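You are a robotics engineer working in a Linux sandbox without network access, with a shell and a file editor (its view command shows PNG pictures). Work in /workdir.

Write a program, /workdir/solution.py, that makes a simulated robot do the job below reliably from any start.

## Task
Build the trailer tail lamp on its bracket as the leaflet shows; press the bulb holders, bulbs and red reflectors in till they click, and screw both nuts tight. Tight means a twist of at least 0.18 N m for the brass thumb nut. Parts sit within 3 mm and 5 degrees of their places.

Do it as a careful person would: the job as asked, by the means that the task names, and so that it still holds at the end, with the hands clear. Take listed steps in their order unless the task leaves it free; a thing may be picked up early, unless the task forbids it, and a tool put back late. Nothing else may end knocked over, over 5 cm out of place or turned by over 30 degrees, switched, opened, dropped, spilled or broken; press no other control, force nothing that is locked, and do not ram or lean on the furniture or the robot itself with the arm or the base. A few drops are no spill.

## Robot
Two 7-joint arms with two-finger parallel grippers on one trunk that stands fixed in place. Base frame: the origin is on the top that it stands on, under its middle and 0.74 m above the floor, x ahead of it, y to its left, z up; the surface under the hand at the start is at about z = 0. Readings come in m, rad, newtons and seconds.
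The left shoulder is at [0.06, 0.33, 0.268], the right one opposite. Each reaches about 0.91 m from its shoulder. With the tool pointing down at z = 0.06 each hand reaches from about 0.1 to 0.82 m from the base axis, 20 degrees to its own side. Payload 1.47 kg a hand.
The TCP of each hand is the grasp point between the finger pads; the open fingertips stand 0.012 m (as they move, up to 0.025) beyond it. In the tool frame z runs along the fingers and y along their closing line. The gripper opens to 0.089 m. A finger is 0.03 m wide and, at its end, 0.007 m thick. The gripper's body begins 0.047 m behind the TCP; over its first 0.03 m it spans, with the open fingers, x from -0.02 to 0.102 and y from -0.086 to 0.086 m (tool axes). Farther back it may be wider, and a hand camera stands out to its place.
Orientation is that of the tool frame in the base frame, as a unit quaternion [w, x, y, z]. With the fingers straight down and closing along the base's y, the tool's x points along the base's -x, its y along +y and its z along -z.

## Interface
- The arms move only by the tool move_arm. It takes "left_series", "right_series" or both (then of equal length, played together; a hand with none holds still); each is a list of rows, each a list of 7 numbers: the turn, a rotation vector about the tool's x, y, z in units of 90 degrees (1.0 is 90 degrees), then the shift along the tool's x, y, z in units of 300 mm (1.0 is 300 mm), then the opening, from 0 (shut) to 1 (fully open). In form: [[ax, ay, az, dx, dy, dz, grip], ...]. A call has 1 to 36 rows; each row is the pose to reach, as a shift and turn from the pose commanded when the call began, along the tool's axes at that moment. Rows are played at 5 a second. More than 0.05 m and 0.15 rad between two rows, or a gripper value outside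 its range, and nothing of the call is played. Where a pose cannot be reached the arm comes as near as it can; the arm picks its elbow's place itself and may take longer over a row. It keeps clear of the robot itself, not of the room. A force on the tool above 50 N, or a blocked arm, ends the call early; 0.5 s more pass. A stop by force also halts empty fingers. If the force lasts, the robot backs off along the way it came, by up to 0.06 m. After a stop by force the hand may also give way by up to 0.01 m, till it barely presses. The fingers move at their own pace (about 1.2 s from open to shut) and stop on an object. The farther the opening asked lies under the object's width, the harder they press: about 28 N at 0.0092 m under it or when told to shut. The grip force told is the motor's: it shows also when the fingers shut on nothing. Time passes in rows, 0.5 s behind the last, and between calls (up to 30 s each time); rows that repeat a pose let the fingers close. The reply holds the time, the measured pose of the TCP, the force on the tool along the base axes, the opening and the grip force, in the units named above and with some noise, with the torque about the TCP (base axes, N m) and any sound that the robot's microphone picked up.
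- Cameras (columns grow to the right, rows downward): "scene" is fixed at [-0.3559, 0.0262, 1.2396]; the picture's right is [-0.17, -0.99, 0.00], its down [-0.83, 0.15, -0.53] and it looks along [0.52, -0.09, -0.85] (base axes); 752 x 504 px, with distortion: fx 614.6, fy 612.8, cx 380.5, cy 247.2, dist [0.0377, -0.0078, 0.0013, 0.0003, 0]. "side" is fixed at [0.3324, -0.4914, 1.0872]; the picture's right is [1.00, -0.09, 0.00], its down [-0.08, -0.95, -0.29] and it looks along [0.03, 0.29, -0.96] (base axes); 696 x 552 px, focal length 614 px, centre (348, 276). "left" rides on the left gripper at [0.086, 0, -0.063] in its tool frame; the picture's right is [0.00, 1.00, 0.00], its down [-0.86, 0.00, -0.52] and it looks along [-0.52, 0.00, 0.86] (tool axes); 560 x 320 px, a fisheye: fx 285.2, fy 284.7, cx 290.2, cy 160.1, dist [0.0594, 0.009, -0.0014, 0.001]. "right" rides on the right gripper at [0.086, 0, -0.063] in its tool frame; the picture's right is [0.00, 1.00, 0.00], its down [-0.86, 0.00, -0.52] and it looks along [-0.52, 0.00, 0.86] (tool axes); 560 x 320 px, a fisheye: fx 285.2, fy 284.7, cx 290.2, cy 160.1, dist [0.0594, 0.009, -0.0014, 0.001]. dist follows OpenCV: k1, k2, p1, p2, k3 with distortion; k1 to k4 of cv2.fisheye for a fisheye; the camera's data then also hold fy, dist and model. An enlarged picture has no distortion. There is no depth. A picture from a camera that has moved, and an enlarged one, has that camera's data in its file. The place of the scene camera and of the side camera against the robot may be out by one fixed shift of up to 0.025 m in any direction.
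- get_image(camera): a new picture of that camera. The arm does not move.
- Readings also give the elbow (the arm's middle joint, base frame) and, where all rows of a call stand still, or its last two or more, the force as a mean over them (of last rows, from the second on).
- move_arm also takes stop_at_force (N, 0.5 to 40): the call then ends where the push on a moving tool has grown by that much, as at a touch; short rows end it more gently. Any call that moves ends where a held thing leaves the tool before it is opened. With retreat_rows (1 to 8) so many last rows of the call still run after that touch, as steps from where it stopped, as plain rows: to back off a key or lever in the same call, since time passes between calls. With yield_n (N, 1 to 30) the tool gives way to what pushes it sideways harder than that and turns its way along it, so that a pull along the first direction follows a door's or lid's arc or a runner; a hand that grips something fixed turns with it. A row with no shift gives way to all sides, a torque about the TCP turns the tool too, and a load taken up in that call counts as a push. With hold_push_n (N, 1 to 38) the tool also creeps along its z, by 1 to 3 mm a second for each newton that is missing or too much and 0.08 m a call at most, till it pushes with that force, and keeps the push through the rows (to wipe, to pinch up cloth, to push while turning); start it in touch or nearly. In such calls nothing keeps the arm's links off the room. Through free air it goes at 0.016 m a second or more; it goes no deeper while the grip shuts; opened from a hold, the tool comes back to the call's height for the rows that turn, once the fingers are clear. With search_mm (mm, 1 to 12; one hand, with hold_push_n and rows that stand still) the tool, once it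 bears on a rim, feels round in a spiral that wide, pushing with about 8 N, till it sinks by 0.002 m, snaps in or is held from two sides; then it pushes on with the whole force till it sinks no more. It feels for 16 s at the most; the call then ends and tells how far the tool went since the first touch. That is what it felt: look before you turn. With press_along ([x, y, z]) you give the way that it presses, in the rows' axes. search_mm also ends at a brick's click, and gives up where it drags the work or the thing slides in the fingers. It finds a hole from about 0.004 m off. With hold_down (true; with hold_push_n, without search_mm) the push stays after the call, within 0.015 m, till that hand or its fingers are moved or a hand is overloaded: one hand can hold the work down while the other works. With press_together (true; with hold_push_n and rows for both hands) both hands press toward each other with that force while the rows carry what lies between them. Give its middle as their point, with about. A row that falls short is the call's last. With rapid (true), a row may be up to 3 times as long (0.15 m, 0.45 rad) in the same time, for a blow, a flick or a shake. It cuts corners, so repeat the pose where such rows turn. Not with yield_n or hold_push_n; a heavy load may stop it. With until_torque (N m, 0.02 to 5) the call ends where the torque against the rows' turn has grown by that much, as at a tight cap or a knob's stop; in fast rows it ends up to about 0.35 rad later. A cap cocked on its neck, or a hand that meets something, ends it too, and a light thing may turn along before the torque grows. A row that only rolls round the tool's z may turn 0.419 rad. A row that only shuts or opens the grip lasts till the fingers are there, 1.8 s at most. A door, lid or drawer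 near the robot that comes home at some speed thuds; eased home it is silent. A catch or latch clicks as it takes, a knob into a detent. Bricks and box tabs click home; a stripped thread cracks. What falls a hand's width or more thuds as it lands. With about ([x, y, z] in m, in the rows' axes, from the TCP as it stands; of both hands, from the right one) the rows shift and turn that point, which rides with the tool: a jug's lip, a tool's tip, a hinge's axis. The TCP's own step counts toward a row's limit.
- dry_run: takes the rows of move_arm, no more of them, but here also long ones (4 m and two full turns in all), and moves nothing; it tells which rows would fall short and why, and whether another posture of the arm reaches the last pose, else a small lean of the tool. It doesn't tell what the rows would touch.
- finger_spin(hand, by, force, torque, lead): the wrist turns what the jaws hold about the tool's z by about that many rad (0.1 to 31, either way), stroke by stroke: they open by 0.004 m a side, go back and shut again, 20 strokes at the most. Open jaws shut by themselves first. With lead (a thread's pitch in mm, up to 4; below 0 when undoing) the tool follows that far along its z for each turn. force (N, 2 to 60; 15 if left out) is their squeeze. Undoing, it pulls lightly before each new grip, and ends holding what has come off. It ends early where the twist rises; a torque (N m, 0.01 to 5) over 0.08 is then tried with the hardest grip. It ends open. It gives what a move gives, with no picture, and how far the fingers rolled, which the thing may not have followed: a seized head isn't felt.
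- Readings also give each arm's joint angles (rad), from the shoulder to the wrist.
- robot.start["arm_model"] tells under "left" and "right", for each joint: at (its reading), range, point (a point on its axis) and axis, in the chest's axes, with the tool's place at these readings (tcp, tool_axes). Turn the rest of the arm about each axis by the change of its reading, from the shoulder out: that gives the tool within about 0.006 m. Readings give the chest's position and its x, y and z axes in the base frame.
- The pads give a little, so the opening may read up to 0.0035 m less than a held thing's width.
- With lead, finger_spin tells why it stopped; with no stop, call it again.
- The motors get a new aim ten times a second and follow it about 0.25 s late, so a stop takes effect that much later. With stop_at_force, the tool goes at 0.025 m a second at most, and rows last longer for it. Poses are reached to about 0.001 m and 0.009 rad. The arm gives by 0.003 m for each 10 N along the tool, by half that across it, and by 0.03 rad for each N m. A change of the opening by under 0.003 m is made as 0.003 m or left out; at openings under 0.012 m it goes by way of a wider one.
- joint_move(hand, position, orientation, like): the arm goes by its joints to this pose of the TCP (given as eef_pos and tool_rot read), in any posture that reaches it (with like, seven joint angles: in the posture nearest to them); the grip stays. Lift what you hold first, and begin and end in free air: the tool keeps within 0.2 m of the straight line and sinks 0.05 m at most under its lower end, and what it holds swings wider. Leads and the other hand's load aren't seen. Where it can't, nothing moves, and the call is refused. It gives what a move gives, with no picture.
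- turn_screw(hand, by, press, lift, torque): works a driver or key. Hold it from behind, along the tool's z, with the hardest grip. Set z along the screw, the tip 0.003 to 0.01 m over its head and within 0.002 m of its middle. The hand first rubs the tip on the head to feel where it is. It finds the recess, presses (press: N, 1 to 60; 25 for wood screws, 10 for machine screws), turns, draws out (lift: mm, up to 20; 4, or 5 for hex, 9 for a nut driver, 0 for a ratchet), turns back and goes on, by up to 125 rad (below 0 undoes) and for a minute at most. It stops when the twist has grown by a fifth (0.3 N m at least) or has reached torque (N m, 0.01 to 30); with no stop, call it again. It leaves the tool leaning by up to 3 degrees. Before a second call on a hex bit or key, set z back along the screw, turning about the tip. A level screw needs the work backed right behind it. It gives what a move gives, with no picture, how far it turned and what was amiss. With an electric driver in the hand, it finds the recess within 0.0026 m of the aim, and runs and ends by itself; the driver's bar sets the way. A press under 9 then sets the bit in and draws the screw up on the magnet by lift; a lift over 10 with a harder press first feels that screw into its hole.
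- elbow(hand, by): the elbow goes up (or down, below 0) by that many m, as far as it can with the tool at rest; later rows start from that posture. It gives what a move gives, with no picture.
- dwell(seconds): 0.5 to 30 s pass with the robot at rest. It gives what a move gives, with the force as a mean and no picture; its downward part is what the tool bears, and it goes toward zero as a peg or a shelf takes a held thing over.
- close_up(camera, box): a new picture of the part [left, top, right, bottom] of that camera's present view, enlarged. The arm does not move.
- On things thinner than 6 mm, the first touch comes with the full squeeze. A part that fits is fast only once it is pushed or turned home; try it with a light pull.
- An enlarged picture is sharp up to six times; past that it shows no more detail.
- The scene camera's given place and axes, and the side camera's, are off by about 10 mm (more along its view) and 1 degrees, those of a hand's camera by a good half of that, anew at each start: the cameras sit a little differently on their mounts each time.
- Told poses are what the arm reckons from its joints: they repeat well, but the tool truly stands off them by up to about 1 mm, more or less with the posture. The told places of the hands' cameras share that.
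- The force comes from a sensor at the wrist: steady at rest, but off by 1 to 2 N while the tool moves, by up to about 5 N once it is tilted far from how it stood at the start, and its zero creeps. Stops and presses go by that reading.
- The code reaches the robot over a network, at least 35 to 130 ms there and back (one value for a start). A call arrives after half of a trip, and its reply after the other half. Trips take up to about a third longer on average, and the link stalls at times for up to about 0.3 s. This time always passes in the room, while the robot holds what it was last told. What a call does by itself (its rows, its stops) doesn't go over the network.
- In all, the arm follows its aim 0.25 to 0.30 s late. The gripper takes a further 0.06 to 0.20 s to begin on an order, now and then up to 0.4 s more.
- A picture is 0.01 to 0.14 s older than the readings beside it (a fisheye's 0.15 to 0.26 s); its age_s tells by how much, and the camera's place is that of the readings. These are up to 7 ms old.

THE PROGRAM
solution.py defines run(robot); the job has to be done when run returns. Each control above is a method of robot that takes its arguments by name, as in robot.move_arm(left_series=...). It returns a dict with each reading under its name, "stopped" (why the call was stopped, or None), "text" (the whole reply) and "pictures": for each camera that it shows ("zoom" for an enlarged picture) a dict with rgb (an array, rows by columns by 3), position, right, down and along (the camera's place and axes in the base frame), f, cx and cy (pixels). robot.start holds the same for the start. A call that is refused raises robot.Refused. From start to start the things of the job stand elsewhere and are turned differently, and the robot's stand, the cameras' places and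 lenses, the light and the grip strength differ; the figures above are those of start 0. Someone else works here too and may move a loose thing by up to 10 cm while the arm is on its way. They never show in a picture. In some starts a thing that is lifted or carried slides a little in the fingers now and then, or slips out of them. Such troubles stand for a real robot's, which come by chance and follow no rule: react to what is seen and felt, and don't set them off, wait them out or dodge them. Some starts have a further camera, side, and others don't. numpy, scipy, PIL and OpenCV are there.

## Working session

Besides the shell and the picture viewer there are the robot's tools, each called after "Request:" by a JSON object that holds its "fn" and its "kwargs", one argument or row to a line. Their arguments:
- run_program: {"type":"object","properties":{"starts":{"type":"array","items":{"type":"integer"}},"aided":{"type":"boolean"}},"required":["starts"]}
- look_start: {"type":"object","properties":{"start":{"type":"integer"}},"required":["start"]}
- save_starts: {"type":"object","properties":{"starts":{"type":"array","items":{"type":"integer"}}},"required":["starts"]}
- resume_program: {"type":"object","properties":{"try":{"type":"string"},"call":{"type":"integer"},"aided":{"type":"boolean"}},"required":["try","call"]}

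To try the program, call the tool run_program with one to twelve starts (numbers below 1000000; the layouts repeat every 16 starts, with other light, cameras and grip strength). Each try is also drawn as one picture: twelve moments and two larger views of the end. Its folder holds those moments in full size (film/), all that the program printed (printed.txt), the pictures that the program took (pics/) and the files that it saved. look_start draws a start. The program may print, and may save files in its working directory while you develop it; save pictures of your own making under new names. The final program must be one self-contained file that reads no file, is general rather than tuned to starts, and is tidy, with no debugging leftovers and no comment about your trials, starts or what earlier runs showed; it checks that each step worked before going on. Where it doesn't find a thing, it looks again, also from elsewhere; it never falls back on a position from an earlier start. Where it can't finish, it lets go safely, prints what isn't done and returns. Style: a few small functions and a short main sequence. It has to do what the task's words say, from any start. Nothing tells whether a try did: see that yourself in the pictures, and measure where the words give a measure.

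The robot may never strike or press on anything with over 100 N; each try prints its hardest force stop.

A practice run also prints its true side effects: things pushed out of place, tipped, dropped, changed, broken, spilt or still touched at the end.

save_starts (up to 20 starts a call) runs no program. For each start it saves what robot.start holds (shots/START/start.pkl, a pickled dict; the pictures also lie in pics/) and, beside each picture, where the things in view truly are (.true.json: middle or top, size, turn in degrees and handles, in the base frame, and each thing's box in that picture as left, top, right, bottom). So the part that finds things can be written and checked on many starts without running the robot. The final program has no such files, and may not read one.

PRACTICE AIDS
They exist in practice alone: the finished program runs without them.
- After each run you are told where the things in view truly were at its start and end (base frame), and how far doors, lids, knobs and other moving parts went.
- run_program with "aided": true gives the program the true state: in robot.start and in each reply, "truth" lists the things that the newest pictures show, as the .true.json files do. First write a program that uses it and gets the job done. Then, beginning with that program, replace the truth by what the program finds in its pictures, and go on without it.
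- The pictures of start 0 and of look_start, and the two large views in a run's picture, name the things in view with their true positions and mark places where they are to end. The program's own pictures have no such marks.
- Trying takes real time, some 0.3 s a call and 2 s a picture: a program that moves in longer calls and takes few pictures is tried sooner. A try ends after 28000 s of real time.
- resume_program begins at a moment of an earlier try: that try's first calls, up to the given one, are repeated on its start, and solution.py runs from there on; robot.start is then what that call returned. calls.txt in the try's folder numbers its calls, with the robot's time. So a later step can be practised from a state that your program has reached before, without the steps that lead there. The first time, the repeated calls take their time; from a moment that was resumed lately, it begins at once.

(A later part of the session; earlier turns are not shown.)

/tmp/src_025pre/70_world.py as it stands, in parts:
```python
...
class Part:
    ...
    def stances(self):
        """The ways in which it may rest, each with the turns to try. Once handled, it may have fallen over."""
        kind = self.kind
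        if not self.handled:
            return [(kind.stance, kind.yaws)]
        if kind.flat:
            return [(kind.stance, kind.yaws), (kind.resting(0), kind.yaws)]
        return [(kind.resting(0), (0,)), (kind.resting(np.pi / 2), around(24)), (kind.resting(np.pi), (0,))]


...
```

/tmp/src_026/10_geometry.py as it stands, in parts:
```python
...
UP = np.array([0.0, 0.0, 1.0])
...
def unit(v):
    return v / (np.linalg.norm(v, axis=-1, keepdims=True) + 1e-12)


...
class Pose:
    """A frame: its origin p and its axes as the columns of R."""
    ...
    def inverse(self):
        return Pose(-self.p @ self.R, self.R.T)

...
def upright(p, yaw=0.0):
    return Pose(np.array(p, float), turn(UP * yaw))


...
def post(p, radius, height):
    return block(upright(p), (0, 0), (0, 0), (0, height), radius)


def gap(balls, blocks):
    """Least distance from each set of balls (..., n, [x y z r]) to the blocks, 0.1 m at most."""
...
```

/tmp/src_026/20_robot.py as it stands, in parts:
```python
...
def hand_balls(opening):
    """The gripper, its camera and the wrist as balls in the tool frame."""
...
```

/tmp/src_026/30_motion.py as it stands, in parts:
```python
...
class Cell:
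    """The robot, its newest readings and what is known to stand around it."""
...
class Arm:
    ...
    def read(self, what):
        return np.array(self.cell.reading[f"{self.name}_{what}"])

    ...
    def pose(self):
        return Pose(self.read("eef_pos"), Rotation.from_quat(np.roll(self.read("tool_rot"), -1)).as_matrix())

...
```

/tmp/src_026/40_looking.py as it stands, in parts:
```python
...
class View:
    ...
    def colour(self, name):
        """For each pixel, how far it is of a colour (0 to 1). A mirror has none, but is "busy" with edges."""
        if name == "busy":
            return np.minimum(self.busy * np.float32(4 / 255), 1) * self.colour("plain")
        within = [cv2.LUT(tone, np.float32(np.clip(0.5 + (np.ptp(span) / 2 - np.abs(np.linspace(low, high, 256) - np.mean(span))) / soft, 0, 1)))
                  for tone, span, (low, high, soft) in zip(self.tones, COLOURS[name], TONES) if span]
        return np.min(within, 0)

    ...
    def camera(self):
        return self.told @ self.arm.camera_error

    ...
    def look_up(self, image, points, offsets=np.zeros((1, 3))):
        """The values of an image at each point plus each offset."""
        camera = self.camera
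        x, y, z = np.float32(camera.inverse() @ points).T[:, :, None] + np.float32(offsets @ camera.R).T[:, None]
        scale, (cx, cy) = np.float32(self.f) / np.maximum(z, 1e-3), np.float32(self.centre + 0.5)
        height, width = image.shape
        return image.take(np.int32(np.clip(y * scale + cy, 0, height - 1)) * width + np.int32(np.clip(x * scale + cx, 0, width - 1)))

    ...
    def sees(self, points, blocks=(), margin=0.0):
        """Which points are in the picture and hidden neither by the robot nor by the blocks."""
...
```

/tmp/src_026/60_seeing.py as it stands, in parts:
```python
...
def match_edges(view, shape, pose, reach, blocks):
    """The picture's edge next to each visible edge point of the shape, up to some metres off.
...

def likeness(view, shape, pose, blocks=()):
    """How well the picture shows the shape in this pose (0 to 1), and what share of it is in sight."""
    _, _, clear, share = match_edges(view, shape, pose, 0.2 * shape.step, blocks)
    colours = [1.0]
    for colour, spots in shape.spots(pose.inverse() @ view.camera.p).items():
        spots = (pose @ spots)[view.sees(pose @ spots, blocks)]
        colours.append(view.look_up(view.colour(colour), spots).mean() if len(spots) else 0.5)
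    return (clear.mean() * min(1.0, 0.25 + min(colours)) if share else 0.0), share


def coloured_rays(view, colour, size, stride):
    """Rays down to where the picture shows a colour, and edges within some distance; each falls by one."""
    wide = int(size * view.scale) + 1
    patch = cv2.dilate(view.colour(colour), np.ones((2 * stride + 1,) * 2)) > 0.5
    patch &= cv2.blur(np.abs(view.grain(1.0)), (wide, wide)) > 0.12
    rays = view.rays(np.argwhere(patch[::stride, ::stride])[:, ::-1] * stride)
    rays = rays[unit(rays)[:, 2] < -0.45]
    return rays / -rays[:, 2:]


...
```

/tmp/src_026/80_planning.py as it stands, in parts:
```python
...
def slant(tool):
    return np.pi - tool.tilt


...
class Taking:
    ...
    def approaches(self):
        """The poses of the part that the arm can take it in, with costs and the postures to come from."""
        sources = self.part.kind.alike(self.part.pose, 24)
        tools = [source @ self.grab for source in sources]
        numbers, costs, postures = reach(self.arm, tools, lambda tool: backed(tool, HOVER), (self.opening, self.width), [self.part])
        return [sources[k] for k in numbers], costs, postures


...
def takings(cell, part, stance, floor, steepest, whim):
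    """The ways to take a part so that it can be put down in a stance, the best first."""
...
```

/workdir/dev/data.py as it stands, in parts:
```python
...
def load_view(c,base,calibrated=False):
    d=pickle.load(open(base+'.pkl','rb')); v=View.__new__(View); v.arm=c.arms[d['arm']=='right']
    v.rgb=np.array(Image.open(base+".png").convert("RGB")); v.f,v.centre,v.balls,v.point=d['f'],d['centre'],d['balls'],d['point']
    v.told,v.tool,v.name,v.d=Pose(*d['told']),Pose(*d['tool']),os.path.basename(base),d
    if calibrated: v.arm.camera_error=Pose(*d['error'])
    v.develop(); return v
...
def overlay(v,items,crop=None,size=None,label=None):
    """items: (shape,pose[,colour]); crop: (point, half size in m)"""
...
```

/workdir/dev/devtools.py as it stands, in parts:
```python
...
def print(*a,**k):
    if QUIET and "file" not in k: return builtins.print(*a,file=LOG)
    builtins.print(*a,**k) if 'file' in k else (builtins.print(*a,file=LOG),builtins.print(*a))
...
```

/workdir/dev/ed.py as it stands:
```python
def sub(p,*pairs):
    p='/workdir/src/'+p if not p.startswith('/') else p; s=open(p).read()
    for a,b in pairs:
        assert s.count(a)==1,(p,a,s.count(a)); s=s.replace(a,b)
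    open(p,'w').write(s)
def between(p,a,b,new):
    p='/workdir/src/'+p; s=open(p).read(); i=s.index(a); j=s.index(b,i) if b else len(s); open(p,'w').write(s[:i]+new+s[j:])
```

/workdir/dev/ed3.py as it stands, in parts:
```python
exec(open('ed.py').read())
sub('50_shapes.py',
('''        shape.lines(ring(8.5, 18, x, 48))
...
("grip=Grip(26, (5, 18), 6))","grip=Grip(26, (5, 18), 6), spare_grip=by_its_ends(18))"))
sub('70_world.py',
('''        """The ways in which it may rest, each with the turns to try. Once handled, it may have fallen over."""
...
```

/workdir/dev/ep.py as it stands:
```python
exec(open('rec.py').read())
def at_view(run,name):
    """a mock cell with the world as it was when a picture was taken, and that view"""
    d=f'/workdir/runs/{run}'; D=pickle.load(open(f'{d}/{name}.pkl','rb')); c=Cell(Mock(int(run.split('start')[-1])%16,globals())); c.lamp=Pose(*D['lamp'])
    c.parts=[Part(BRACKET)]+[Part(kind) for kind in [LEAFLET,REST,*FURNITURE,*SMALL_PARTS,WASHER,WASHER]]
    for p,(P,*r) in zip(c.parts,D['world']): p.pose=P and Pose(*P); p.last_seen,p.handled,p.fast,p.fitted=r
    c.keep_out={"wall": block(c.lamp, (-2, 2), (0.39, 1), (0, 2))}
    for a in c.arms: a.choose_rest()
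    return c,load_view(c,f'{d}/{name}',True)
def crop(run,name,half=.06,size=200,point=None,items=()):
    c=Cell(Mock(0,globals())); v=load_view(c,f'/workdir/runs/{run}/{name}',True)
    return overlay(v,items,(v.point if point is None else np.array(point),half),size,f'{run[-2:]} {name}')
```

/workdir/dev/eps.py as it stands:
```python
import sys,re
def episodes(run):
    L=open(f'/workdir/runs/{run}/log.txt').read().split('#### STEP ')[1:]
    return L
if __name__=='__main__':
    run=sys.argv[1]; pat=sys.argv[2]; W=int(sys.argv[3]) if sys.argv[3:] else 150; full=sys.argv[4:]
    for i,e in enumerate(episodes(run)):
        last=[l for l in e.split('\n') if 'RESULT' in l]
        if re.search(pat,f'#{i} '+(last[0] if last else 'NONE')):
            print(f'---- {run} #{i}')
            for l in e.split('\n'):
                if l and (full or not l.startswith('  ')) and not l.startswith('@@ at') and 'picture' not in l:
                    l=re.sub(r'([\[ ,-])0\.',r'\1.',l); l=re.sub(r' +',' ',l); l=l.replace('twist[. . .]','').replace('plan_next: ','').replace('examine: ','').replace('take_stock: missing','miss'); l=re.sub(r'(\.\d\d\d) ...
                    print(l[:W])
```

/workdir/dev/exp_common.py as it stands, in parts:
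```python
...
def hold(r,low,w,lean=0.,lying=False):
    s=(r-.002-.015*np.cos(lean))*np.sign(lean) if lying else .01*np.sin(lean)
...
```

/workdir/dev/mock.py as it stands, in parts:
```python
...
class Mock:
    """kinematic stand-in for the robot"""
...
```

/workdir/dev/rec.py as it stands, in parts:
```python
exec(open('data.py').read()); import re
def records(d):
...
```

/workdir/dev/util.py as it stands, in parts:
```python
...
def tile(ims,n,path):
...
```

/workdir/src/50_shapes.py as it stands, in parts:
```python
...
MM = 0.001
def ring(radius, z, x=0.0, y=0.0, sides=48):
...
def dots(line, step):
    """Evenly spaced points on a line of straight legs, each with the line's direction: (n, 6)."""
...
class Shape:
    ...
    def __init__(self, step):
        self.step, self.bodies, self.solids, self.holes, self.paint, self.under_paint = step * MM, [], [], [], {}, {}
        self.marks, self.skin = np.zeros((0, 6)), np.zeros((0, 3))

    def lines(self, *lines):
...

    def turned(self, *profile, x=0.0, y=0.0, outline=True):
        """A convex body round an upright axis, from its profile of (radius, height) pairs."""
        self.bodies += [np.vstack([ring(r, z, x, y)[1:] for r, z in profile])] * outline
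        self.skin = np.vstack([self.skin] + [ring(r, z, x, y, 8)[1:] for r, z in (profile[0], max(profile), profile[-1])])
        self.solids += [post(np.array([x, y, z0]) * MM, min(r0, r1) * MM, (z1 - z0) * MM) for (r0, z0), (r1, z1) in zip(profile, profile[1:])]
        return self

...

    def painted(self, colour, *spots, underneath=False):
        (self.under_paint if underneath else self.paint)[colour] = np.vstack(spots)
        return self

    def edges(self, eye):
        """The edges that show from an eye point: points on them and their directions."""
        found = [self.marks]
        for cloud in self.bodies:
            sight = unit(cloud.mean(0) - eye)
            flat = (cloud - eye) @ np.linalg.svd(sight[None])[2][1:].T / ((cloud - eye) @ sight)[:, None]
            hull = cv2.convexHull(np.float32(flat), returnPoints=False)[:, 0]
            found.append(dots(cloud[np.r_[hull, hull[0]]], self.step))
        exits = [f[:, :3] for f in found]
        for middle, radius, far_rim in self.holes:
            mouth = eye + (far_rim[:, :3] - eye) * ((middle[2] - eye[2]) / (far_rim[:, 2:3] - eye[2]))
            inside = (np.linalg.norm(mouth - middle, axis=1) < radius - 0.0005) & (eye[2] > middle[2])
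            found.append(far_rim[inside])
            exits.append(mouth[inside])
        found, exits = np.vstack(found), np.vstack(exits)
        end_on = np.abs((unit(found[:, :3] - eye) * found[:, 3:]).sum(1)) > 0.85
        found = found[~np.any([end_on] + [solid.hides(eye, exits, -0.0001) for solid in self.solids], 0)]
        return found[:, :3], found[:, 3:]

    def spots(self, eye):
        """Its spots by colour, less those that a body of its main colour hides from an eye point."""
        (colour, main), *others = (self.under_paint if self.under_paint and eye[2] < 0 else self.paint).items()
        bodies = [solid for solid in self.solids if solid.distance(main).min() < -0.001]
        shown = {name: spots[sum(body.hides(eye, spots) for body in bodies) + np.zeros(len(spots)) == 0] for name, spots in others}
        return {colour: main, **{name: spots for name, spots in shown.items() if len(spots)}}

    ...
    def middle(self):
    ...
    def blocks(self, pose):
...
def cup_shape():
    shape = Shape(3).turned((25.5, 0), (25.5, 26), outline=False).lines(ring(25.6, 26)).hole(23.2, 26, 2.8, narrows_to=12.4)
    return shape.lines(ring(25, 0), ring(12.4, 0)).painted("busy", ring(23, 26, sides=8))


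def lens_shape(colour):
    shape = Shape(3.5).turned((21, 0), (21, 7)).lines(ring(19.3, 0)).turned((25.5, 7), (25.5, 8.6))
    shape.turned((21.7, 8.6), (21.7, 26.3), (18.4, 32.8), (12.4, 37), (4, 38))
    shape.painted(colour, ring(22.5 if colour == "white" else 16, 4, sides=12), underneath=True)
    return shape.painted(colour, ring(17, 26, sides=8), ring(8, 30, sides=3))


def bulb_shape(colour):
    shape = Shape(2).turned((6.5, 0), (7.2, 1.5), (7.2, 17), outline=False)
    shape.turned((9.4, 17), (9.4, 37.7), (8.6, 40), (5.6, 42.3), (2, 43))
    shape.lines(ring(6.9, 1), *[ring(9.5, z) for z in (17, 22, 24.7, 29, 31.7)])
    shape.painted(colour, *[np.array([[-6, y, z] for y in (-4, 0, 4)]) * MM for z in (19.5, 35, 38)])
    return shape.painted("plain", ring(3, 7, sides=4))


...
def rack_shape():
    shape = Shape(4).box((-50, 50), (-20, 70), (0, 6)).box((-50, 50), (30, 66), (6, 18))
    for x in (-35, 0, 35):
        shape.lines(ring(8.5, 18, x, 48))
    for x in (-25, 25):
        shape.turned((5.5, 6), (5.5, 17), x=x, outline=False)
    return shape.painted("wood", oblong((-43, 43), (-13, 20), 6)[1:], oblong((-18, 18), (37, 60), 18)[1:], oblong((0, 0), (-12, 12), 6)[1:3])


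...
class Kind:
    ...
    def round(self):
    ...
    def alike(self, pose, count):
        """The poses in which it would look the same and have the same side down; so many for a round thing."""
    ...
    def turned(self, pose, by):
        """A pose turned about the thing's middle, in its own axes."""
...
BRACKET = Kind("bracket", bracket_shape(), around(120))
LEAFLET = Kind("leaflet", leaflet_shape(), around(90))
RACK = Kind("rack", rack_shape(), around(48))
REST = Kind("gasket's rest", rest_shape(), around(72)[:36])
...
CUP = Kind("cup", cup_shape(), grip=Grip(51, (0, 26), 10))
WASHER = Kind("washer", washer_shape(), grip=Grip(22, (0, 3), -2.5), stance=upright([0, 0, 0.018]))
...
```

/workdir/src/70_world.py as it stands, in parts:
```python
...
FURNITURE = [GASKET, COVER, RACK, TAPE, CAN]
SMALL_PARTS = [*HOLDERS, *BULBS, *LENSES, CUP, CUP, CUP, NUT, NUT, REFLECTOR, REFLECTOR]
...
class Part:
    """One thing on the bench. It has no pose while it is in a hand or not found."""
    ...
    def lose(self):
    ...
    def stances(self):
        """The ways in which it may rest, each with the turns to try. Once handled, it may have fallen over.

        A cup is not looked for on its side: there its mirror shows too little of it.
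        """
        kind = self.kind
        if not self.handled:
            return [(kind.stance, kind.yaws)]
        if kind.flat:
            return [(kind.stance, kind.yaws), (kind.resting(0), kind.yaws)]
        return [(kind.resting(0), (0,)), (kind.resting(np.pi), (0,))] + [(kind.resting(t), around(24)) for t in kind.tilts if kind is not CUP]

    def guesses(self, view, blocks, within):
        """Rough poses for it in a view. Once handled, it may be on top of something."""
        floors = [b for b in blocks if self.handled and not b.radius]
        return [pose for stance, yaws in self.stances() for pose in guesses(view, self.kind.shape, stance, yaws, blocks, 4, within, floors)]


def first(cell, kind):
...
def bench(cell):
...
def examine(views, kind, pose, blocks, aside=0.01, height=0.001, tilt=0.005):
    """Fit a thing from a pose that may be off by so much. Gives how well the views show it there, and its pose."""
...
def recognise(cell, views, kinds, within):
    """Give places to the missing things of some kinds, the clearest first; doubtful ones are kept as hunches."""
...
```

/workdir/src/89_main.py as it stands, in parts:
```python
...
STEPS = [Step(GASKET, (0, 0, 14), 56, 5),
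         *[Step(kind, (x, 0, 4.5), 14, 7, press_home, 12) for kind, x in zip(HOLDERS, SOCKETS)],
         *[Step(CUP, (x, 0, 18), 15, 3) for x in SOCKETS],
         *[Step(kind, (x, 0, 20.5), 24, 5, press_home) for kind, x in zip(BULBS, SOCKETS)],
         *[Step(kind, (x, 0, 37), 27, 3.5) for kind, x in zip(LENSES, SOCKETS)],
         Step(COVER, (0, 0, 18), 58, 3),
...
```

```bash
cd /workdir/dev && export OMP_NUM_THREADS=1 OPENBLAS_NUM_THREADS=1 && cat > /tmp/e.py <<'EOF'
exec(open('/workdir/dev/ed.py').read())
sub('50_shapes.py',('''    def turned(self, *profile, x=0.0, y=0.0, outline=True):
        """A convex body round an upright axis, from its profile of (radius, height) pairs."""
        self.bodies += [np.vstack([ring(r, z, x, y)[1:] for r, z in profile])] * outline
''','''    def turned(self, *profile, x=0.0, y=0.0, outline=1.0):
        """A convex body round an upright axis, from pairs of radius and height. Its outline shows up to some steepness of sight."""
        self.bodies.append((np.vstack([ring(r, z, x, y)[1:] for r, z in profile]), outline))
'''),('''        for cloud in self.bodies:
            sight = unit(cloud.mean(0) - eye)
            flat = (cloud - eye) @ np.linalg.svd(sight[None])[2][1:].T / ((cloud - eye) @ sight)[:, None]
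            hull = cv2.convexHull(np.float32(flat), returnPoints=False)[:, 0]
            found.append(dots(cloud[np.r_[hull, hull[0]]], self.step))
''','''        for cloud, steepest in self.bodies:
            sight = unit(cloud.mean(0) - eye)
            if abs(sight[2]) < steepest:
                flat = (cloud - eye) @ np.linalg.svd(sight[None])[2][1:].T / ((cloud - eye) @ sight)[:, None]
                hull = cv2.convexHull(np.float32(flat), returnPoints=False)[:, 0]
                found.append(dots(cloud[np.r_[hull, hull[0]]], self.step))
'''),('turned((25.5, 0), (25.5, 26), outline=False)','turned((25.5, 0), (25.5, 26), outline=0.6)'),
('(7.2, 17), outline=False)','(7.2, 17), outline=0.0)'),('x=x, outline=False)','x=x, outline=0.0)'))
sub('70_world.py',('''        """The ways in which it may rest, each with the turns to try. Once handled, it may have fallen over.

        A cup is not looked for on its side: there its mirror shows too little of it.
        """
''','''        """The ways in which it may rest, each with the turns to try. Once handled, it may have fallen over."""
'''),(' for t in kind.tilts if kind is not CUP]',' for t in kind.tilts]'))
EOF
python3 /tmp/e.py && cat > t71.py <<'EOF'
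exec(open('ep.py').read()); import time
ims=[]
for run,names,P in [('026_start105',range(340,365),[.155,-.25,.025]),('026_start108',range(280,312),[.008,.127,.025]),('024_start81',[585],None),('024_start84',[90],None),('024_start88',[394],None),('024_start89',[362],None)]:
    k=0
    for n in names:
        n=f'v{n:04d}'
        if not os.path.exists(f'/workdir/runs/{run}/{n}.pkl') or k>=4: continue
        k+=1
        c,v=at_view(run,n); part=next((p for p in c.parts if p.kind is CUP and not p.pose),None) or min([p for p in c.parts if p.kind is CUP],key=lambda p:np.linalg.norm(p.middle-v.point)); part.lose(); part.handled=True
        t=time.time(); recognise(c,[v],[CUP],bench(c))
        sc=part.pose and examine([v],CUP,part.pose,c.blocks([part]))[0]
        print(run,n,part.pose and (part.middle.round(3),round(part.pose.tilt,2),round(sc,2)),[(round(h[0],2),h[2].round(3)) for h in c.hunches][:3],f'{time.time()-t:.0f}s',flush=True)
        ims.append(overlay(v,[(CUP.shape,part.pose)] if part.pose else [],(np.array(P) if P else part.middle if part.pose else v.point,.05),240,f'{run[-3:]} {n}'))
tile(ims,4,'/tmp/a.png')
EOF
timeout 560 python3 -u t71.py
```

```text
026_start105 v0347 (array([ 0.21 , -0.147,  0.059]), np.float64(1.52), np.float64(0.68)) [] 1s
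026_start105 v0350 (array([ 0.154, -0.249,  0.026]), np.float64(1.61), np.float64(0.62)) [] 1s
026_start105 v0353 (array([ 0.275, -0.074,  0.028]), np.float64(1.65), np.float64(0.69)) [] 1s
026_start105 v0356 (array([ 0.155, -0.249,  0.026]), np.float64(1.59), np.float64(0.61)) [] 1s
026_start108 v0286 None [] 1s
026_start108 v0289 (array([0.176, 0.07 , 0.062]), np.float64(1.55), np.float64(0.93)) [] 1s
026_start108 v0292 (array([-0.277, -0.086,  0.026]), np.float64(1.57), np.float64(0.63)) [] 1s
026_start108 v0296 None [] 1s
024_start81 v0585 (array([-0.038, -0.666,  0.059]), np.float64(1.6), np.float64(0.66)) [] 1s
024_start84 v0090 (array([0.27 , 0.109, 0.029]), np.float64(1.57), np.float64(0.97)) [] 1s
024_start88 v0394 (array([ 0.298, -0.196,  0.03 ]), np.float64(1.57), np.float64(0.69)) [] 1s
024_start89 v0362 (array([ 0.302, -0.173,  0.04 ]), np.float64(1.58), np.float64(0.75)) [] 1s
```

View /tmp/a.png

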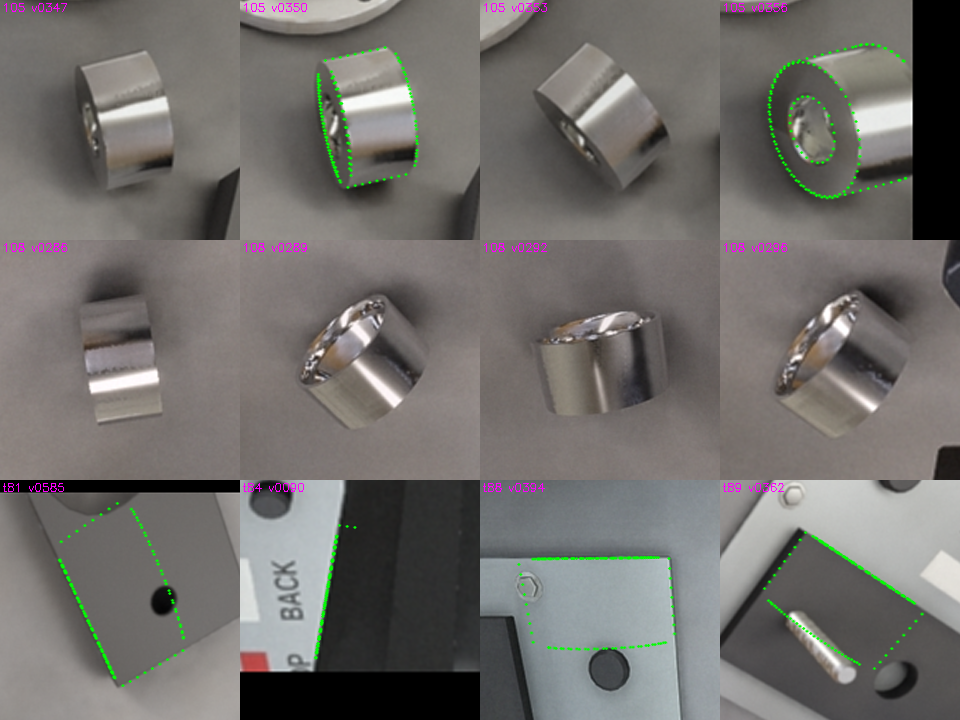

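```bash
cd /workdir/dev && export OMP_NUM_THREADS=1 OPENBLAS_NUM_THREADS=1 && grep -n "paint" ../src/*.py | grep -v "painted(" ; cat > /tmp/e.py <<'EOF'
exec(open('/workdir/dev/ed.py').read())
sub('50_shapes.py',('''        self.step, self.bodies, self.solids, self.holes, self.paint, self.under_paint = step * MM, [], [], [], {}, {}
''','''        self.step, self.bodies, self.solids, self.holes, self.paints = step * MM, [], [], [], {}
'''),('''    def painted(self, colour, *spots, underneath=False):
        (self.under_paint if underneath else self.paint)[colour] = np.vstack(spots)
''','''    def painted(self, colour, *spots, side="top"):
        self.paints.setdefault(side, {})[colour] = np.vstack(spots)
'''),('''        (colour, main), *others = (self.under_paint if self.under_paint and eye[2] < 0 else self.paint).items()
''','''        side = "flank" if "flank" in self.paints and abs(unit(eye)[2]) < 0.6 else "top" if eye[2] > 0 else "bottom"
        (colour, main), *others = self.paints.get(side, self.paints["top"]).items()
'''),('''    return shape.lines(ring(25, 0), ring(12.4, 0)).painted("busy", ring(23, 26, sides=8))
''','''    shape.lines(ring(25, 0), ring(12.4, 0)).painted("busy", ring(12, 13, sides=6), side="flank")
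    return shape.painted("busy", ring(23, 26, sides=8))
'''))
s=open('/workdir/src/50_shapes.py').read().replace('underneath=True','side="bottom"'); open('/workdir/src/50_shapes.py','w').write(s)
EOF
python3 /tmp/e.py; timeout 560 python3 -u t71.py
```

```text
../src/50_shapes.py:28:        self.step, self.bodies, self.solids, self.holes, self.paint, self.under_paint = step * MM, [], [], [], {}, {}
../src/50_shapes.py:53:        (self.under_paint if underneath else self.paint)[colour] = np.vstack(spots)
../src/50_shapes.py:78:        (colour, main), *others = (self.under_paint if self.under_paint and eye[2] < 0 else self.paint).items()
../src/60_seeing.py:91:        pose, good, paint = pose.shifted(-(pose @ anchor)), spots, np.ones(len(spots))
../src/60_seeing.py:93:            paint = np.minimum(paint, view.look_up(view.colour(name), good, pose @ places).mean(1))
../src/60_seeing.py:94:            good, paint = good[paint > 0.45], paint[paint > 0.45]
../src/60_seeing.py:101:            score = edges * np.minimum(1.0, 0.25 + paint[tiles == tile])
026_start105 v0347 (array([ 0.215, -0.15 ,  0.024]), np.float64(1.61), np.float64(0.63)) [] 1s
026_start105 v0350 (array([ 0.154, -0.249,  0.026]), np.float64(1.61), np.float64(0.62)) [] 1s
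026_start105 v0353 (array([ 0.154, -0.249,  0.024]), np.float64(1.59), np.float64(0.61)) [] 1s
026_start105 v0356 (array([ 0.155, -0.249,  0.026]), np.float64(1.59), np.float64(0.61)) [] 1s
026_start108 v0286 None [] 1s
026_start108 v0289 None [(np.float64(0.43), array([-0.17 ,  0.159,  0.026])), (np.float64(0.42), array([0.162, 0.094, 0.026])), (np.float64(0.42), array([0.164, 0.096, 0.026]))] 1s
026_start108 v0292 (array([-0.277, -0.087,  0.026]), np.float64(1.57), np.float64(0.68)) [] 1s
026_start108 v0296 (array([0.007, 0.127, 0.024]), np.float64(1.58), np.float64(0.55)) [] 1s
024_start81 v0585 (array([ 0.067, -0.656,  0.013]), np.float64(0.0), np.float64(0.59)) [] 1s
024_start84 v0090 (array([ 0.192, -0.147,  0.014]), np.float64(0.0), np.float64(0.77)) [] 1s
024_start88 v0394 (array([ 0.214, -0.092,  0.014]), np.float64(0.0), np.float64(0.69)) [] 1s
024_start89 v0362 (array([ 0.416, -0.275,  0.015]), np.float64(0.0), np.float64(0.7)) [] 1s
```

```bash
cd /workdir/dev && export OMP_NUM_THREADS=1 OPENBLAS_NUM_THREADS=1 && cat > t72.py <<'EOF'
exec(open('ep.py').read()); import time
ims=[]
for run,n,P in [('026_start105','v0347',[.155,-.25,.025]),('026_start108','v0286',[.008,.127,.025]),('026_start108','v0289',[.008,.127,.025]),('026_start108','v0292',[.008,.127,.025]),('026_start108','v0296',[.008,.127,.025])]:
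        c,v=at_view(run,n); part=next((p for p in c.parts if p.kind is CUP and not p.pose),None); part.handled=True
        B=c.blocks(); G=part.guesses(v,B,bench(c)); F=sorted([examine([v],CUP,g,B) for g in G],key=lambda f:-f[0])
        print(run,n,[(round(s,2),(p@CUP.shape.middle).round(3).tolist(),round(p.tilt,1)) for s,p in F[:4]])
        G=part.guesses(v,B,post(np.array(P)-UP,.03,2)); H=sorted([examine([v],CUP,g,B) for g in G],key=lambda f:-f[0])
        print('   near',[(round(s,2),(p@CUP.shape.middle).round(3).tolist(),round(p.tilt,1),round(p.yaw,1)) for s,p in H[:4]], v.sees(np.array([P]),B))
        ims.append(overlay(v,[(CUP.shape,F[0][1])],(F[0][1]@CUP.shape.middle,.05),200,f'{run[-3:]} {n}'))
        ims.append(overlay(v,[(CUP.shape,H[0][1])] if H else [],(np.array(P),.05),200,f'{run[-3:]} {n}'))
        v.rgb=np.uint8(np.dstack([v.colour('busy')*255]*3)); ims.append(overlay(v,[],(np.array(P),.05),200,'busy'))
tile(ims[0::3]+ims[1::3]+ims[2::3],5,'/tmp/a.png')
EOF
timeout 560 python3 -u t72.py | sed 's/np.float64//g'
```

```text
026_start105 v0347 [((0.64), [0.215, -0.15, 0.025], (1.6)), ((0.6), [0.215, -0.148, 0.026], (1.5)), ((0.57), [0.209, -0.129, 0.025], (1.6)), ((0.39), [0.158, -0.401, 0.013], (0.0))]
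   near [((0.61), [0.155, -0.249, 0.025], (1.6), (-0.8)), ((0.6), [0.155, -0.249, 0.025], (1.6), (-0.8)), ((0.33), [0.167, -0.246, 0.025], (1.6), (-2.3)), ((0.3), [0.168, -0.244, 0.026], (1.5), (-2.3))] [ True]
026_start108 v0286 [((0.21), [0.007, 0.109, 0.013], (0.0)), ((0.2), [0.107, 0.313, 0.026], (1.6)), ((0.19), [0.1, 0.296, 0.025], (1.6)), ((0.18), [0.099, 0.301, 0.025], (1.6))]
   near [((0.36), [0.01, 0.11, 0.026], (1.5), (-3.0)), ((0.34), [0.009, 0.112, 0.024], (1.6), (-3.0)), ((0.34), [0.009, 0.111, 0.024], (1.6), (-3.0)), ((0.26), [0.004, 0.105, 0.026], (1.5), (2.0))] [ True]
026_start108 v0289 [((0.42), [-0.171, 0.159, 0.026], (1.6)), ((0.41), [0.164, 0.096, 0.026], (1.5)), ((0.35), [0.163, 0.095, 0.025], (1.6)), ((0.27), [0.001, 0.129, 0.013], (0.0))]
   near [((0.54), [0.007, 0.127, 0.026], (1.6), (-3.0)), ((0.5), [0.007, 0.127, 0.025], (1.6), (-2.9)), ((0.47), [0.008, 0.127, 0.025], (1.6), (-3.0)), ((0.29), [0.009, 0.121, 0.026], (1.6), (1.5))] [ True]
026_start108 v0292 [((0.67), [-0.277, -0.087, 0.026], (1.6)), ((0.63), [-0.277, -0.087, 0.025], (1.6)), ((0.49), [-0.278, -0.084, 0.026], (1.5)), ((0.3), [-0.295, 0.051, 0.025], (1.6))]
   near [((0.55), [0.008, 0.127, 0.025], (1.6), (-3.0)), ((0.5), [0.009, 0.123, 0.026], (1.6), (0.2)), ((0.46), [0.015, 0.123, 0.026], (1.6), (1.7)), ((0.46), [-0.004, 0.12, 0.026], (1.6), (1.8))] [ True]
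026_start108 v0296 [((0.57), [0.007, 0.127, 0.025], (1.6)), ((0.35), [-0.0, -0.138, 0.014], (0.0)), ((0.28), [-0.004, 0.138, 0.013], (3.1)), ((0.25), [-0.003, 0.136, 0.013], (0.0))]
   near [((0.57), [0.007, 0.127, 0.025], (1.6), (-3.0)), ((0.46), [0.007, 0.126, 0.025], (1.6), (-2.9)), ((0.26), [0.008, 0.108, 0.025], (1.6), (2.3)), ((0.25), [-0.003, 0.136, 0.013], (0.0), (0.0))] [ True]
```

View /tmp/a.png

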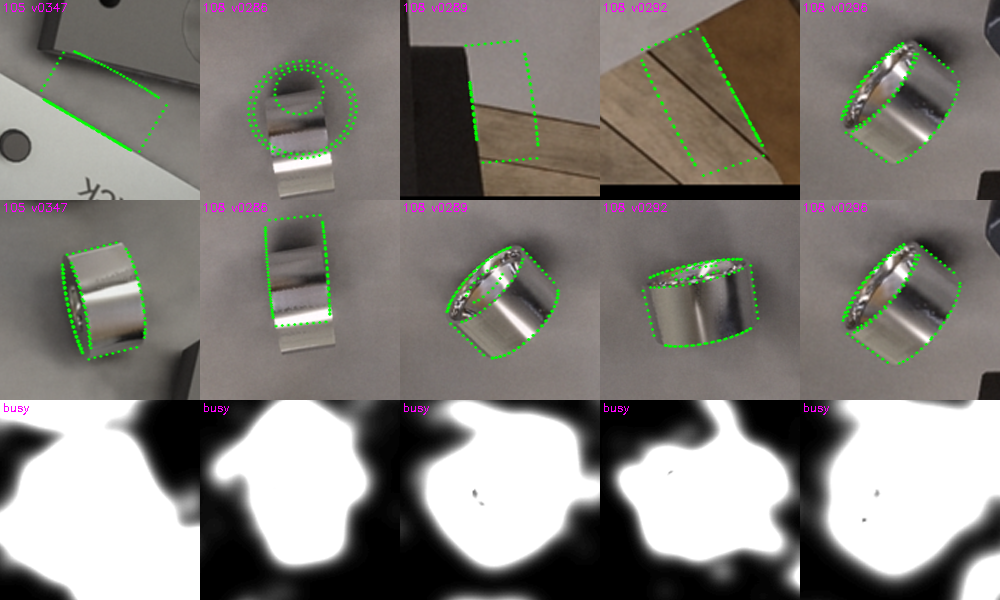

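```bash
cd /workdir/dev && export OMP_NUM_THREADS=1 OPENBLAS_NUM_THREADS=1 && cat > t73.py <<'EOF'
exec(open('ep.py').read()); import time, collections
S=collections.defaultdict(list)
for run in sys.argv[1:]:
    names=sorted(os.path.basename(f)[:-4] for f in glob.glob(f'/workdir/runs/{run}/v0*.pkl'))
    c,v=at_view(run,names[30]); st=pickle.load(open(f'/workdir/runs/{run}/state00.pkl','rb'))
    for p,(P,*r) in zip(c.parts,st['parts']): p.pose=P and Pose(*P)
    for a,(e,*_) in zip(c.arms,st['arms']): a.camera_error=Pose(*e)
    for n in names:
        if int(n[1:5])>st['n']: break
        v=load_view(c,f'/workdir/runs/{run}/{n}')
        for p in c.parts:
            if p.pose and v.sees(p.pose@p.kind.shape.skin,c.blocks([p])).mean()>.5:
                s,pose=examine([v],p.kind,p.pose,c.blocks([p]))
                _,normals,clear,share=match_edges(v,p.kind.shape,pose,.2*p.kind.shape.step,c.blocks([p]))
                if s>.5:
                    cross=np.abs(normals@np.linalg.svd(normals)[2][0])<.7
                    S[str(p).split()[-1]].append((s,clear.mean(),clear[cross].mean() if cross.any() else -1,cross.sum()))
for k,x in S.items():
    x=np.array(x); d=x[:,1]-(x[:,2]+.25); print(k,len(x),'capped',(d>0).sum(),np.sort(d)[-4:].round(2),'min n',x[:,3].min())
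EOF
timeout 560 python3 -u t73.py 023_start64 023_start65 023_start67 023_start73 023_start76
```

```text
Traceback (most recent call last):
  File "/workdir/dev/t73.py", line 5, in <module>
    c,v=at_view(run,names[30]); st=pickle.load(open(f'/workdir/runs/{run}/state00.pkl','rb'))
        ~~~~~~~^^^^^^^^^^^^^^^
  File "<string>", line 6, in at_view
KeyError: 'world'
```

```bash
cd /workdir/dev && export OMP_NUM_THREADS=1 OPENBLAS_NUM_THREADS=1 && python3 - <<'EOF'
s=open('t73.py').read()
s=s.replace("c,v=at_view(run,names[30]); st=pickle.load(open(f'/workdir/runs/{run}/state00.pkl','rb'))","st=pickle.load(open(f'/workdir/runs/{run}/state00.pkl','rb')); c=Cell(Mock(int(run.split('start')[-1])%16,globals())); c.lamp=Pose(*st['lamp']); c.parts=[Part(BRACKET)]+[Part(kind) for kind in [LEAFLET,REST,*FURNITURE,*SMALL_PARTS,WASHER,WASHER]]")
s=s.replace("np.linalg.svd(normals)[2][0]","np.linalg.eigh(normals.T@normals)[1][:,2]")
open('t73.py','w').write(s)
EOF
timeout 560 python3 -u t73.py 023_start64 023_start65 023_start67 023_start73 023_start76 026_start96 026_start99
```

```text
Traceback (most recent call last):
  File "/workdir/dev/t73.py", line 5, in <module>
    st=pickle.load(open(f'/workdir/runs/{run}/state00.pkl','rb')); c=Cell(Mock(int(run.split('start')[-1])%16,globals())); c.lamp=Pose(*st['lamp']); c.parts=[Part(BRACKET)]+[Part(kind) for kind in [LEAFLET,REST,*FURNITURE,*SMALL_PARTS,WASHER,WASHER]]
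                   ~~~~^^^^^^^^^^^^^^^^^^^^^^^^^^^^^^^^^^^^^^^^^
FileNotFoundError: [Errno 2] No such file or directory: '/workdir/runs/023_start65/state00.pkl'
```

```bash
cd /workdir/dev && export OMP_NUM_THREADS=1 OPENBLAS_NUM_THREADS=1 && timeout 560 python3 -u t73.py 023_start64 023_start67 023_start73 023_start76 026_start96 026_start99 026_start102
```

```text
Traceback (most recent call last):
  File "/workdir/dev/t73.py", line 5, in <module>
    st=pickle.load(open(f'/workdir/runs/{run}/state00.pkl','rb')); c=Cell(Mock(int(run.split('start')[-1])%16,globals())); c.lamp=Pose(*st['lamp']); c.parts=[Part(BRACKET)]+[Part(kind) for kind in [LEAFLET,REST,*FURNITURE,*SMALL_PARTS,WASHER,WASHER]]
                   ~~~~^^^^^^^^^^^^^^^^^^^^^^^^^^^^^^^^^^^^^^^^^
FileNotFoundError: [Errno 2] No such file or directory: '/workdir/runs/023_start67/state00.pkl'
```

```bash
cd /workdir/dev && export OMP_NUM_THREADS=1 OPENBLAS_NUM_THREADS=1 && timeout 560 python3 -u t73.py $(ls ../runs/02[36]*/state00.pkl | cut -d/ -f3 | sed -n '1~2p')
```

```text
bracket 99 capped 0 [-0.17 -0.16 -0.16 -0.14] min n 78.0
leaflet 19 capped 2 [-0.19 -0.18  1.47  1.72] min n 0.0
gasket 43 capped 0 [-0.19 -0.19 -0.18 -0.15] min n 24.0
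cover 56 capped 2 [-0.08 -0.08  1.63  1.66] min n 0.0
rack 26 capped 0 [-0.21 -0.18 -0.18 -0.18] min n 58.0
tape 19 capped 0 [-0.22 -0.21 -0.2  -0.16] min n 39.0
lens 138 capped 0 [-0.1  -0.08 -0.06 -0.01] min n 12.0
cup 137 capped 1 [-0.07 -0.06 -0.04  0.07] min n 9.0
nut 106 capped 0 [-0.12 -0.12 -0.12 -0.09] min n 28.0
reflector 87 capped 0 [-0.14 -0.12 -0.11 -0.1 ] min n 12.0
washer 63 capped 0 [-0.19 -0.18 -0.13 -0.11] min n 12.0
holder 127 capped 0 [-0.15 -0.14 -0.11 -0.07] min n 10.0
bulb 97 capped 0 [-0.05 -0.04 -0.04 -0.04] min n 11.0
can 9 capped 0 [-0.28 -0.27 -0.26 -0.24] min n 79.0
```

```bash
cd /workdir/dev && export OMP_NUM_THREADS=1 OPENBLAS_NUM_THREADS=1 && grep -n "crosswise\|mistakes" ../src/*.py; diff <(cat /tmp/src_026/*.py) <(cat ../src/*.py) | grep -c '^[<>]'; cat > /tmp/e.py <<'EOF'
exec(open('/workdir/dev/ed.py').read())
between('60_seeing.py','def likeness','def coloured_rays','''def likeness(view, shape, pose, blocks=()):
    """How well the picture shows the shape in this pose (0 to 1), and what share of it is in sight.

    Its edges must show, also those that run crosswise to the most, and so must each of its colours.
    """
    _, normals, clear, share = match_edges(view, shape, pose, 0.2 * shape.step, blocks)
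    if not share:
        return 0.0, 0.0
    crosswise, colours = clear[np.abs(normals @ np.linalg.eigh(normals.T @ normals)[1][:, 2]) < 0.7], []
    for colour, spots in shape.spots(pose.inverse() @ view.camera.p).items():
        spots = (pose @ spots)[view.sees(pose @ spots, blocks)]
        colours.append(view.look_up(view.colour(colour), spots).mean() if len(spots) else 0.5)
    return min(clear.mean(), 0.25 + crosswise.sum() / max(len(crosswise), 1)) * min(1.0, 0.25 + min(colours)), share


''')
sub('70_world.py',('''        floors = [b for b in blocks if self.handled and not b.radius]
        return [pose for stance, yaws in self.stances() for pose in guesses(view, self.kind.shape, stance, yaws, blocks, 4, within, floors)]
''','''        floors, count = ([b for b in blocks if not b.radius], 8) if self.handled else ([], 4)
        return [pose for stance, yaws in self.stances() for pose in guesses(view, self.kind.shape, stance, yaws, blocks, count, within, floors)]
'''))
EOF
python3 /tmp/e.py; timeout 560 python3 -u t71.py | sed 's/np.float64//g'
```

```text
69
026_start105 v0347 None [((0.38), array([ 0.271, -0.133,  0.03 ])), ((0.33), array([ 0.272, -0.132,  0.03 ])), ((0.31), array([ 0.11 , -0.35 ,  0.026]))] 1s
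026_start105 v0350 (array([ 0.154, -0.249,  0.026]), (1.61), (0.62)) [] 1s
026_start105 v0353 (array([ 0.154, -0.249,  0.024]), (1.59), (0.61)) [] 1s
026_start105 v0356 (array([ 0.155, -0.249,  0.026]), (1.59), (0.61)) [] 1s
026_start108 v0286 (array([0.155, 0.056, 0.06 ]), (1.61), (0.65)) [] 1s
026_start108 v0289 None [((0.5), array([0.007, 0.127, 0.025])), ((0.43), array([-0.17 ,  0.159,  0.026]))] 1s
026_start108 v0292 (array([-0.277, -0.087,  0.025]), (1.57), (0.61)) [] 1s
026_start108 v0296 (array([0.007, 0.127, 0.024]), (1.58), (0.55)) [] 1s
024_start81 v0585 (array([ 0.067, -0.656,  0.013]), (0.0), (0.59)) [] 1s
024_start84 v0090 (array([ 0.192, -0.147,  0.014]), (0.0), (0.77)) [] 1s
024_start88 v0394 (array([ 0.214, -0.092,  0.014]), (0.0), (0.69)) [] 1s
024_start89 v0362 (array([ 0.416, -0.275,  0.015]), (0.0), (0.7)) [] 1s
```

```bash
cd /workdir/dev && python3 eps.py 026_start100 "#0" 170 | head -30
```

```text
---- 026_start100 #0
0 gasket at call 70 clock 139
== gasket FIT left cost0.0 slants .00 .00 open0.078  from [.361 .429 .012 ] to [.370 .200 .019 ]
v0074 gasket .89 -> [.361 .429 .012] yaw0.028 tilt0.000
@@@@ DROP gasket early from [.361 .429 .072]
the gasket slipped out of the fingers; trying again
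miss gasket's rest, orange bulb | hunches 
== gasket FIT left cost0.5 slants .00 .00 open0.078  from [.362 .405 .012] to [.370 .200 .019 ]
v0093 gasket .55 -> [.363 .406 .012 ] yaw-3.126 tilt0.000
v0093 gasket .56 -> [.363 .406 .012 ] yaw0.016 tilt0.000
v0093 gasket .33 -> [.299 .405 .012] yaw0.015 tilt0.000
v0093 gasket .56 -> [.363 .406 .012 ] yaw-3.125 tilt0.000
v0093 gasket .56 -> [.363 .406 .012 ] yaw0.016 tilt0.000
v0093 gasket .31 -> [ .356 .407 -. ] yaw0.018 tilt0.000
v0093 gasket .39 -> [ .421 .408 -. ] yaw-3.124 tilt0.000
the fingers did not close on the gasket; trying again
miss gasket's rest, orange bulb | hunches gasket's rest .46 [.365 .432]
== gasket FIT left cost0.9 slants .00 .00 open0.078  from [.364 .397 .013] to [.370 .200 .019 ]
v0108 gasket .50 -> [.365 .397 .012 ] yaw-3.122 tilt0.000
v0108 gasket .50 -> [.365 .397 .012 ] yaw0.020 tilt0.000
v0108 gasket .34 -> [.304 .396 .012] yaw0.022 tilt0.000
v0108 gasket .56 -> [.427 .398 .012 ] yaw-3.123 tilt0.000
v0108 gasket .35 -> [.303 .396 .012] yaw0.022 tilt0.000
v0108 gasket .35 -> [.358 .398 . ] yaw0.022 tilt0.000
v0108 gasket .36 -> [.362 .398 . ] yaw0.022 tilt0.000
the fingers did not close on the gasket; trying again
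miss gasket's rest, orange bulb | hunches gasket's rest .46 [.365 .432], gasket's rest .55 [.366 .43 ], gasket's rest .51 [.355 .43 ]
== gasket FIT left cost2.7 slants .20 .20 open0.078  from [.368 .389 .013] to [.370 .200 .019 ]
v0123 gasket .41 -> [.366 .390 .011] yaw0.001 tilt0.000
v0123 gasket .42 -> [.366 .390 .011] yaw0.002 tilt0.000
```

```bash
cd /workdir/dev && export OMP_NUM_THREADS=1 OPENBLAS_NUM_THREADS=1 && cat > t74.py <<'EOF'
exec(open('ep.py').read()); import time
ims=[]
for n in sorted(os.path.basename(f)[:-4] for f in glob.glob('/workdir/runs/026_start100/v0*.pkl')):
    if 80<int(n[1:])<125:
        c,v=at_view('026_start100',n); print(n,[(t['name'],t.get('middle')) for t in (v.d['truth'] or []) if 'gasket' in t['name']][:2]) 
        ims.append(cv2.resize(overlay(v,[]),(500,300)))
tile(ims[:6],2,'/tmp/a.png')
EOF
timeout 560 python3 -u t74.py | cut -c1-250
```

```text
v0089 [('blue lamp gasket', None)]
v0093 [('blue lamp gasket', None)]
v0104 [('blue lamp gasket', None)]
v0108 [('blue lamp gasket', None)]
v0119 [('blue lamp gasket', None)]
v0123 [('blue lamp gasket', None)]
```

View /tmp/a.png

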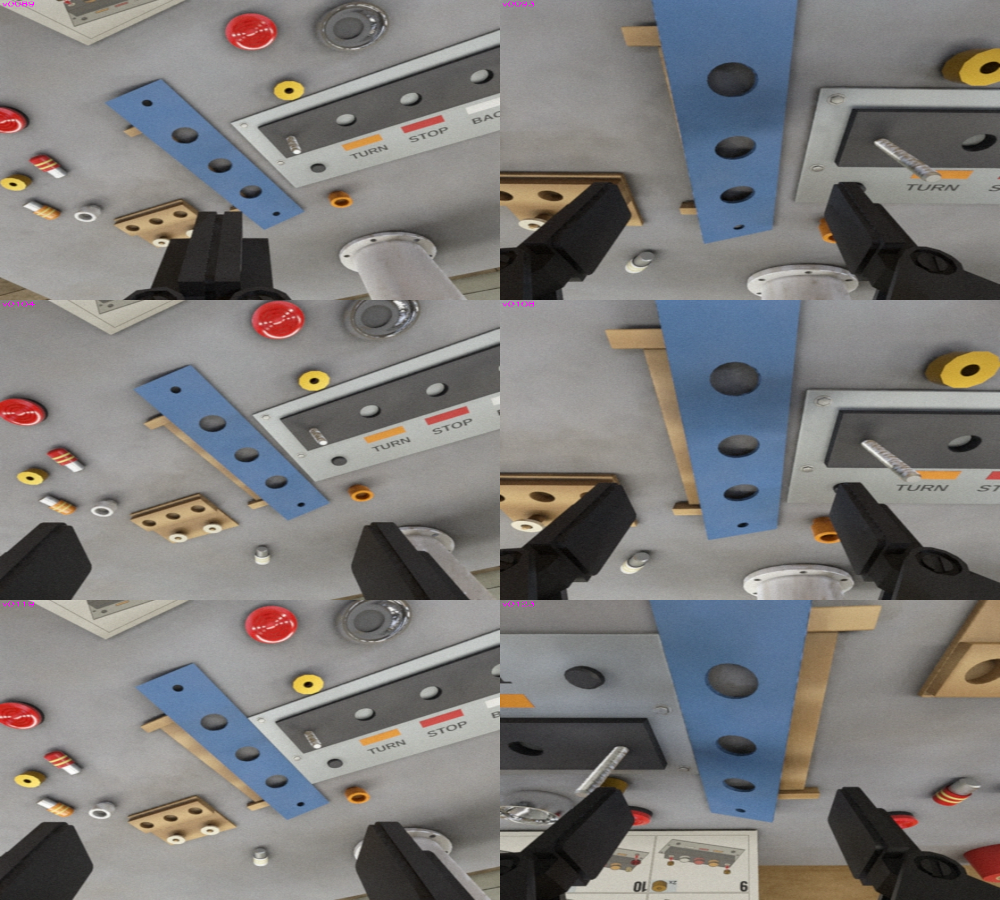

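```bash
cd /workdir/dev && export OMP_NUM_THREADS=1 OPENBLAS_NUM_THREADS=1 && python3 eps.py 026_start99 "FAIL" 150 | head -14; cat > t75.py <<'EOF'
exec(open('ep.py').read()); import time
n=sys.argv[1]
c,v=at_view('026_start99',n); kind=WASHER; part=[p for p in c.parts if p.kind is kind and p.handled and not p.fitted][0]; part.lose()
recognise(c,[v],[kind],bench(c)); rack=first(c,RACK).pose; print(part.middle,rack.inverse()@part.middle,part.pose.tilt); st=STEPS[14]
ways=takings(c,part,upright([0,0,0]),upright([0,0,.0025]),.62,0); print(len(ways)); t=time.time()
print([(w.arm.name[0],round(float(w.cost),1),round(float(slant(part.pose@w.hold)),2),w.opening,len(w.approaches[0])) for w in ways if w.approaches[0]][:10],time.time()-t)
tile([overlay(v,[(kind.shape,part.pose),(RACK.shape,rack,(255,0,0))],(part.middle,.07),500)],1,'/tmp/a.png')
for w in ways[:60:4]:
    hand=np.r_[hand_balls(w.opening),hand_balls(w.width)]; hand[hand[:,3]>.01,3]+=.003
    print(w.hold.p.round(4),round(slant(w.hold),2),w.opening,max(float(gap(np.c_[(s@w.grab)@hand[:,:3],hand[:,3]],c.blocks([part]))) for s in kind.alike(part.pose,24)))
EOF
```

```text
---- 026_start99 #14
14 washer at call 675 clock 1196
== washer FIT left cost0.0 slants .00 .00 open0.040  from [.536 .466 .018] to [.487 .247 .058 ]
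v0679 washer .87 -> [.537 .466 .018 ] yaw2.618 tilt0.000
@@@@ DROP washer early from [.536 .466 .078 ]
the washer slipped out of the fingers; trying again
miss | hunches orange bulb .38 [.712 .774], orange bulb .38 [-.253 -.1 ], orange bulb .38 [.875 .152], orange bulb .31 [.805 .686]
plan_next raised Trouble: no arm can take the washer from where it seems to lie
no arm can take the washer from where it seems to lie; trying again
miss | hunches orange bulb .38 [.712 .774], orange bulb .38 [-.253 -.1 ], orange bulb .38 [.875 .152], orange bulb .31 [.805 .686]
plan_next raised Trouble: no arm can take the washer from where it seems to lie
no arm can take the washer from where it seems to lie; trying again
miss | hunches orange bulb .38 [.712 .774], orange bulb .38 [-.253 -.1 ], orange bulb .38 [.875 .152], orange bulb .31 [.805 .686]
plan_next raised Trouble: no arm can take the washer from where it seems to lie
```

```bash
cd /workdir/dev && export OMP_NUM_THREADS=1 OPENBLAS_NUM_THREADS=1 && ls ../runs/026_start99/v0[67]*.pkl | tail -25 | head -8 | xargs -n1 basename; N=$(ls ../runs/026_start99/v0*.pkl | xargs -n1 basename | awk '$0>"v0686"' | head -1); timeout 500 python3 -u t75.py ${N%.pkl}
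```

```text
v0646.pkl
v0654.pkl
v0658.pkl
v0669.pkl
v0675.pkl
v0679.pkl
v0690.pkl
v0695.pkl
[0.5344 0.4466 0.0069] [0.0404 0.0125 0.0078] 2.1073424255447017e-08
40
[] 2.0108535289764404
[0.    0.    0.025] 0.0 0.039999999999999994 -0.003985993775676808
[0.    0.    0.025] 0.0 0.031 -0.003985993775676808
[0.005  0.     0.0274] 0.2 0.039999999999999994 -0.0016981394648402175
[-0.009  0.     0.025] 0.0 0.039999999999999994 -0.0016985615436593917
[0.009 0.    0.025] 0.0 0.039999999999999994 -0.001698561543659364
[0.005  0.     0.0274] 0.2 0.031 -0.0016222612407806236
[0.004  0.     0.0277] 0.2 0.039999999999999994 -0.0019073679536852823
[-0.009  0.     0.025] 0.0 0.031 -0.0016985615436593917
[0.009 0.    0.025] 0.0 0.031 -0.001698561543659364
[0.004  0.     0.0277] 0.2 0.031 -0.0019073679536852823
```

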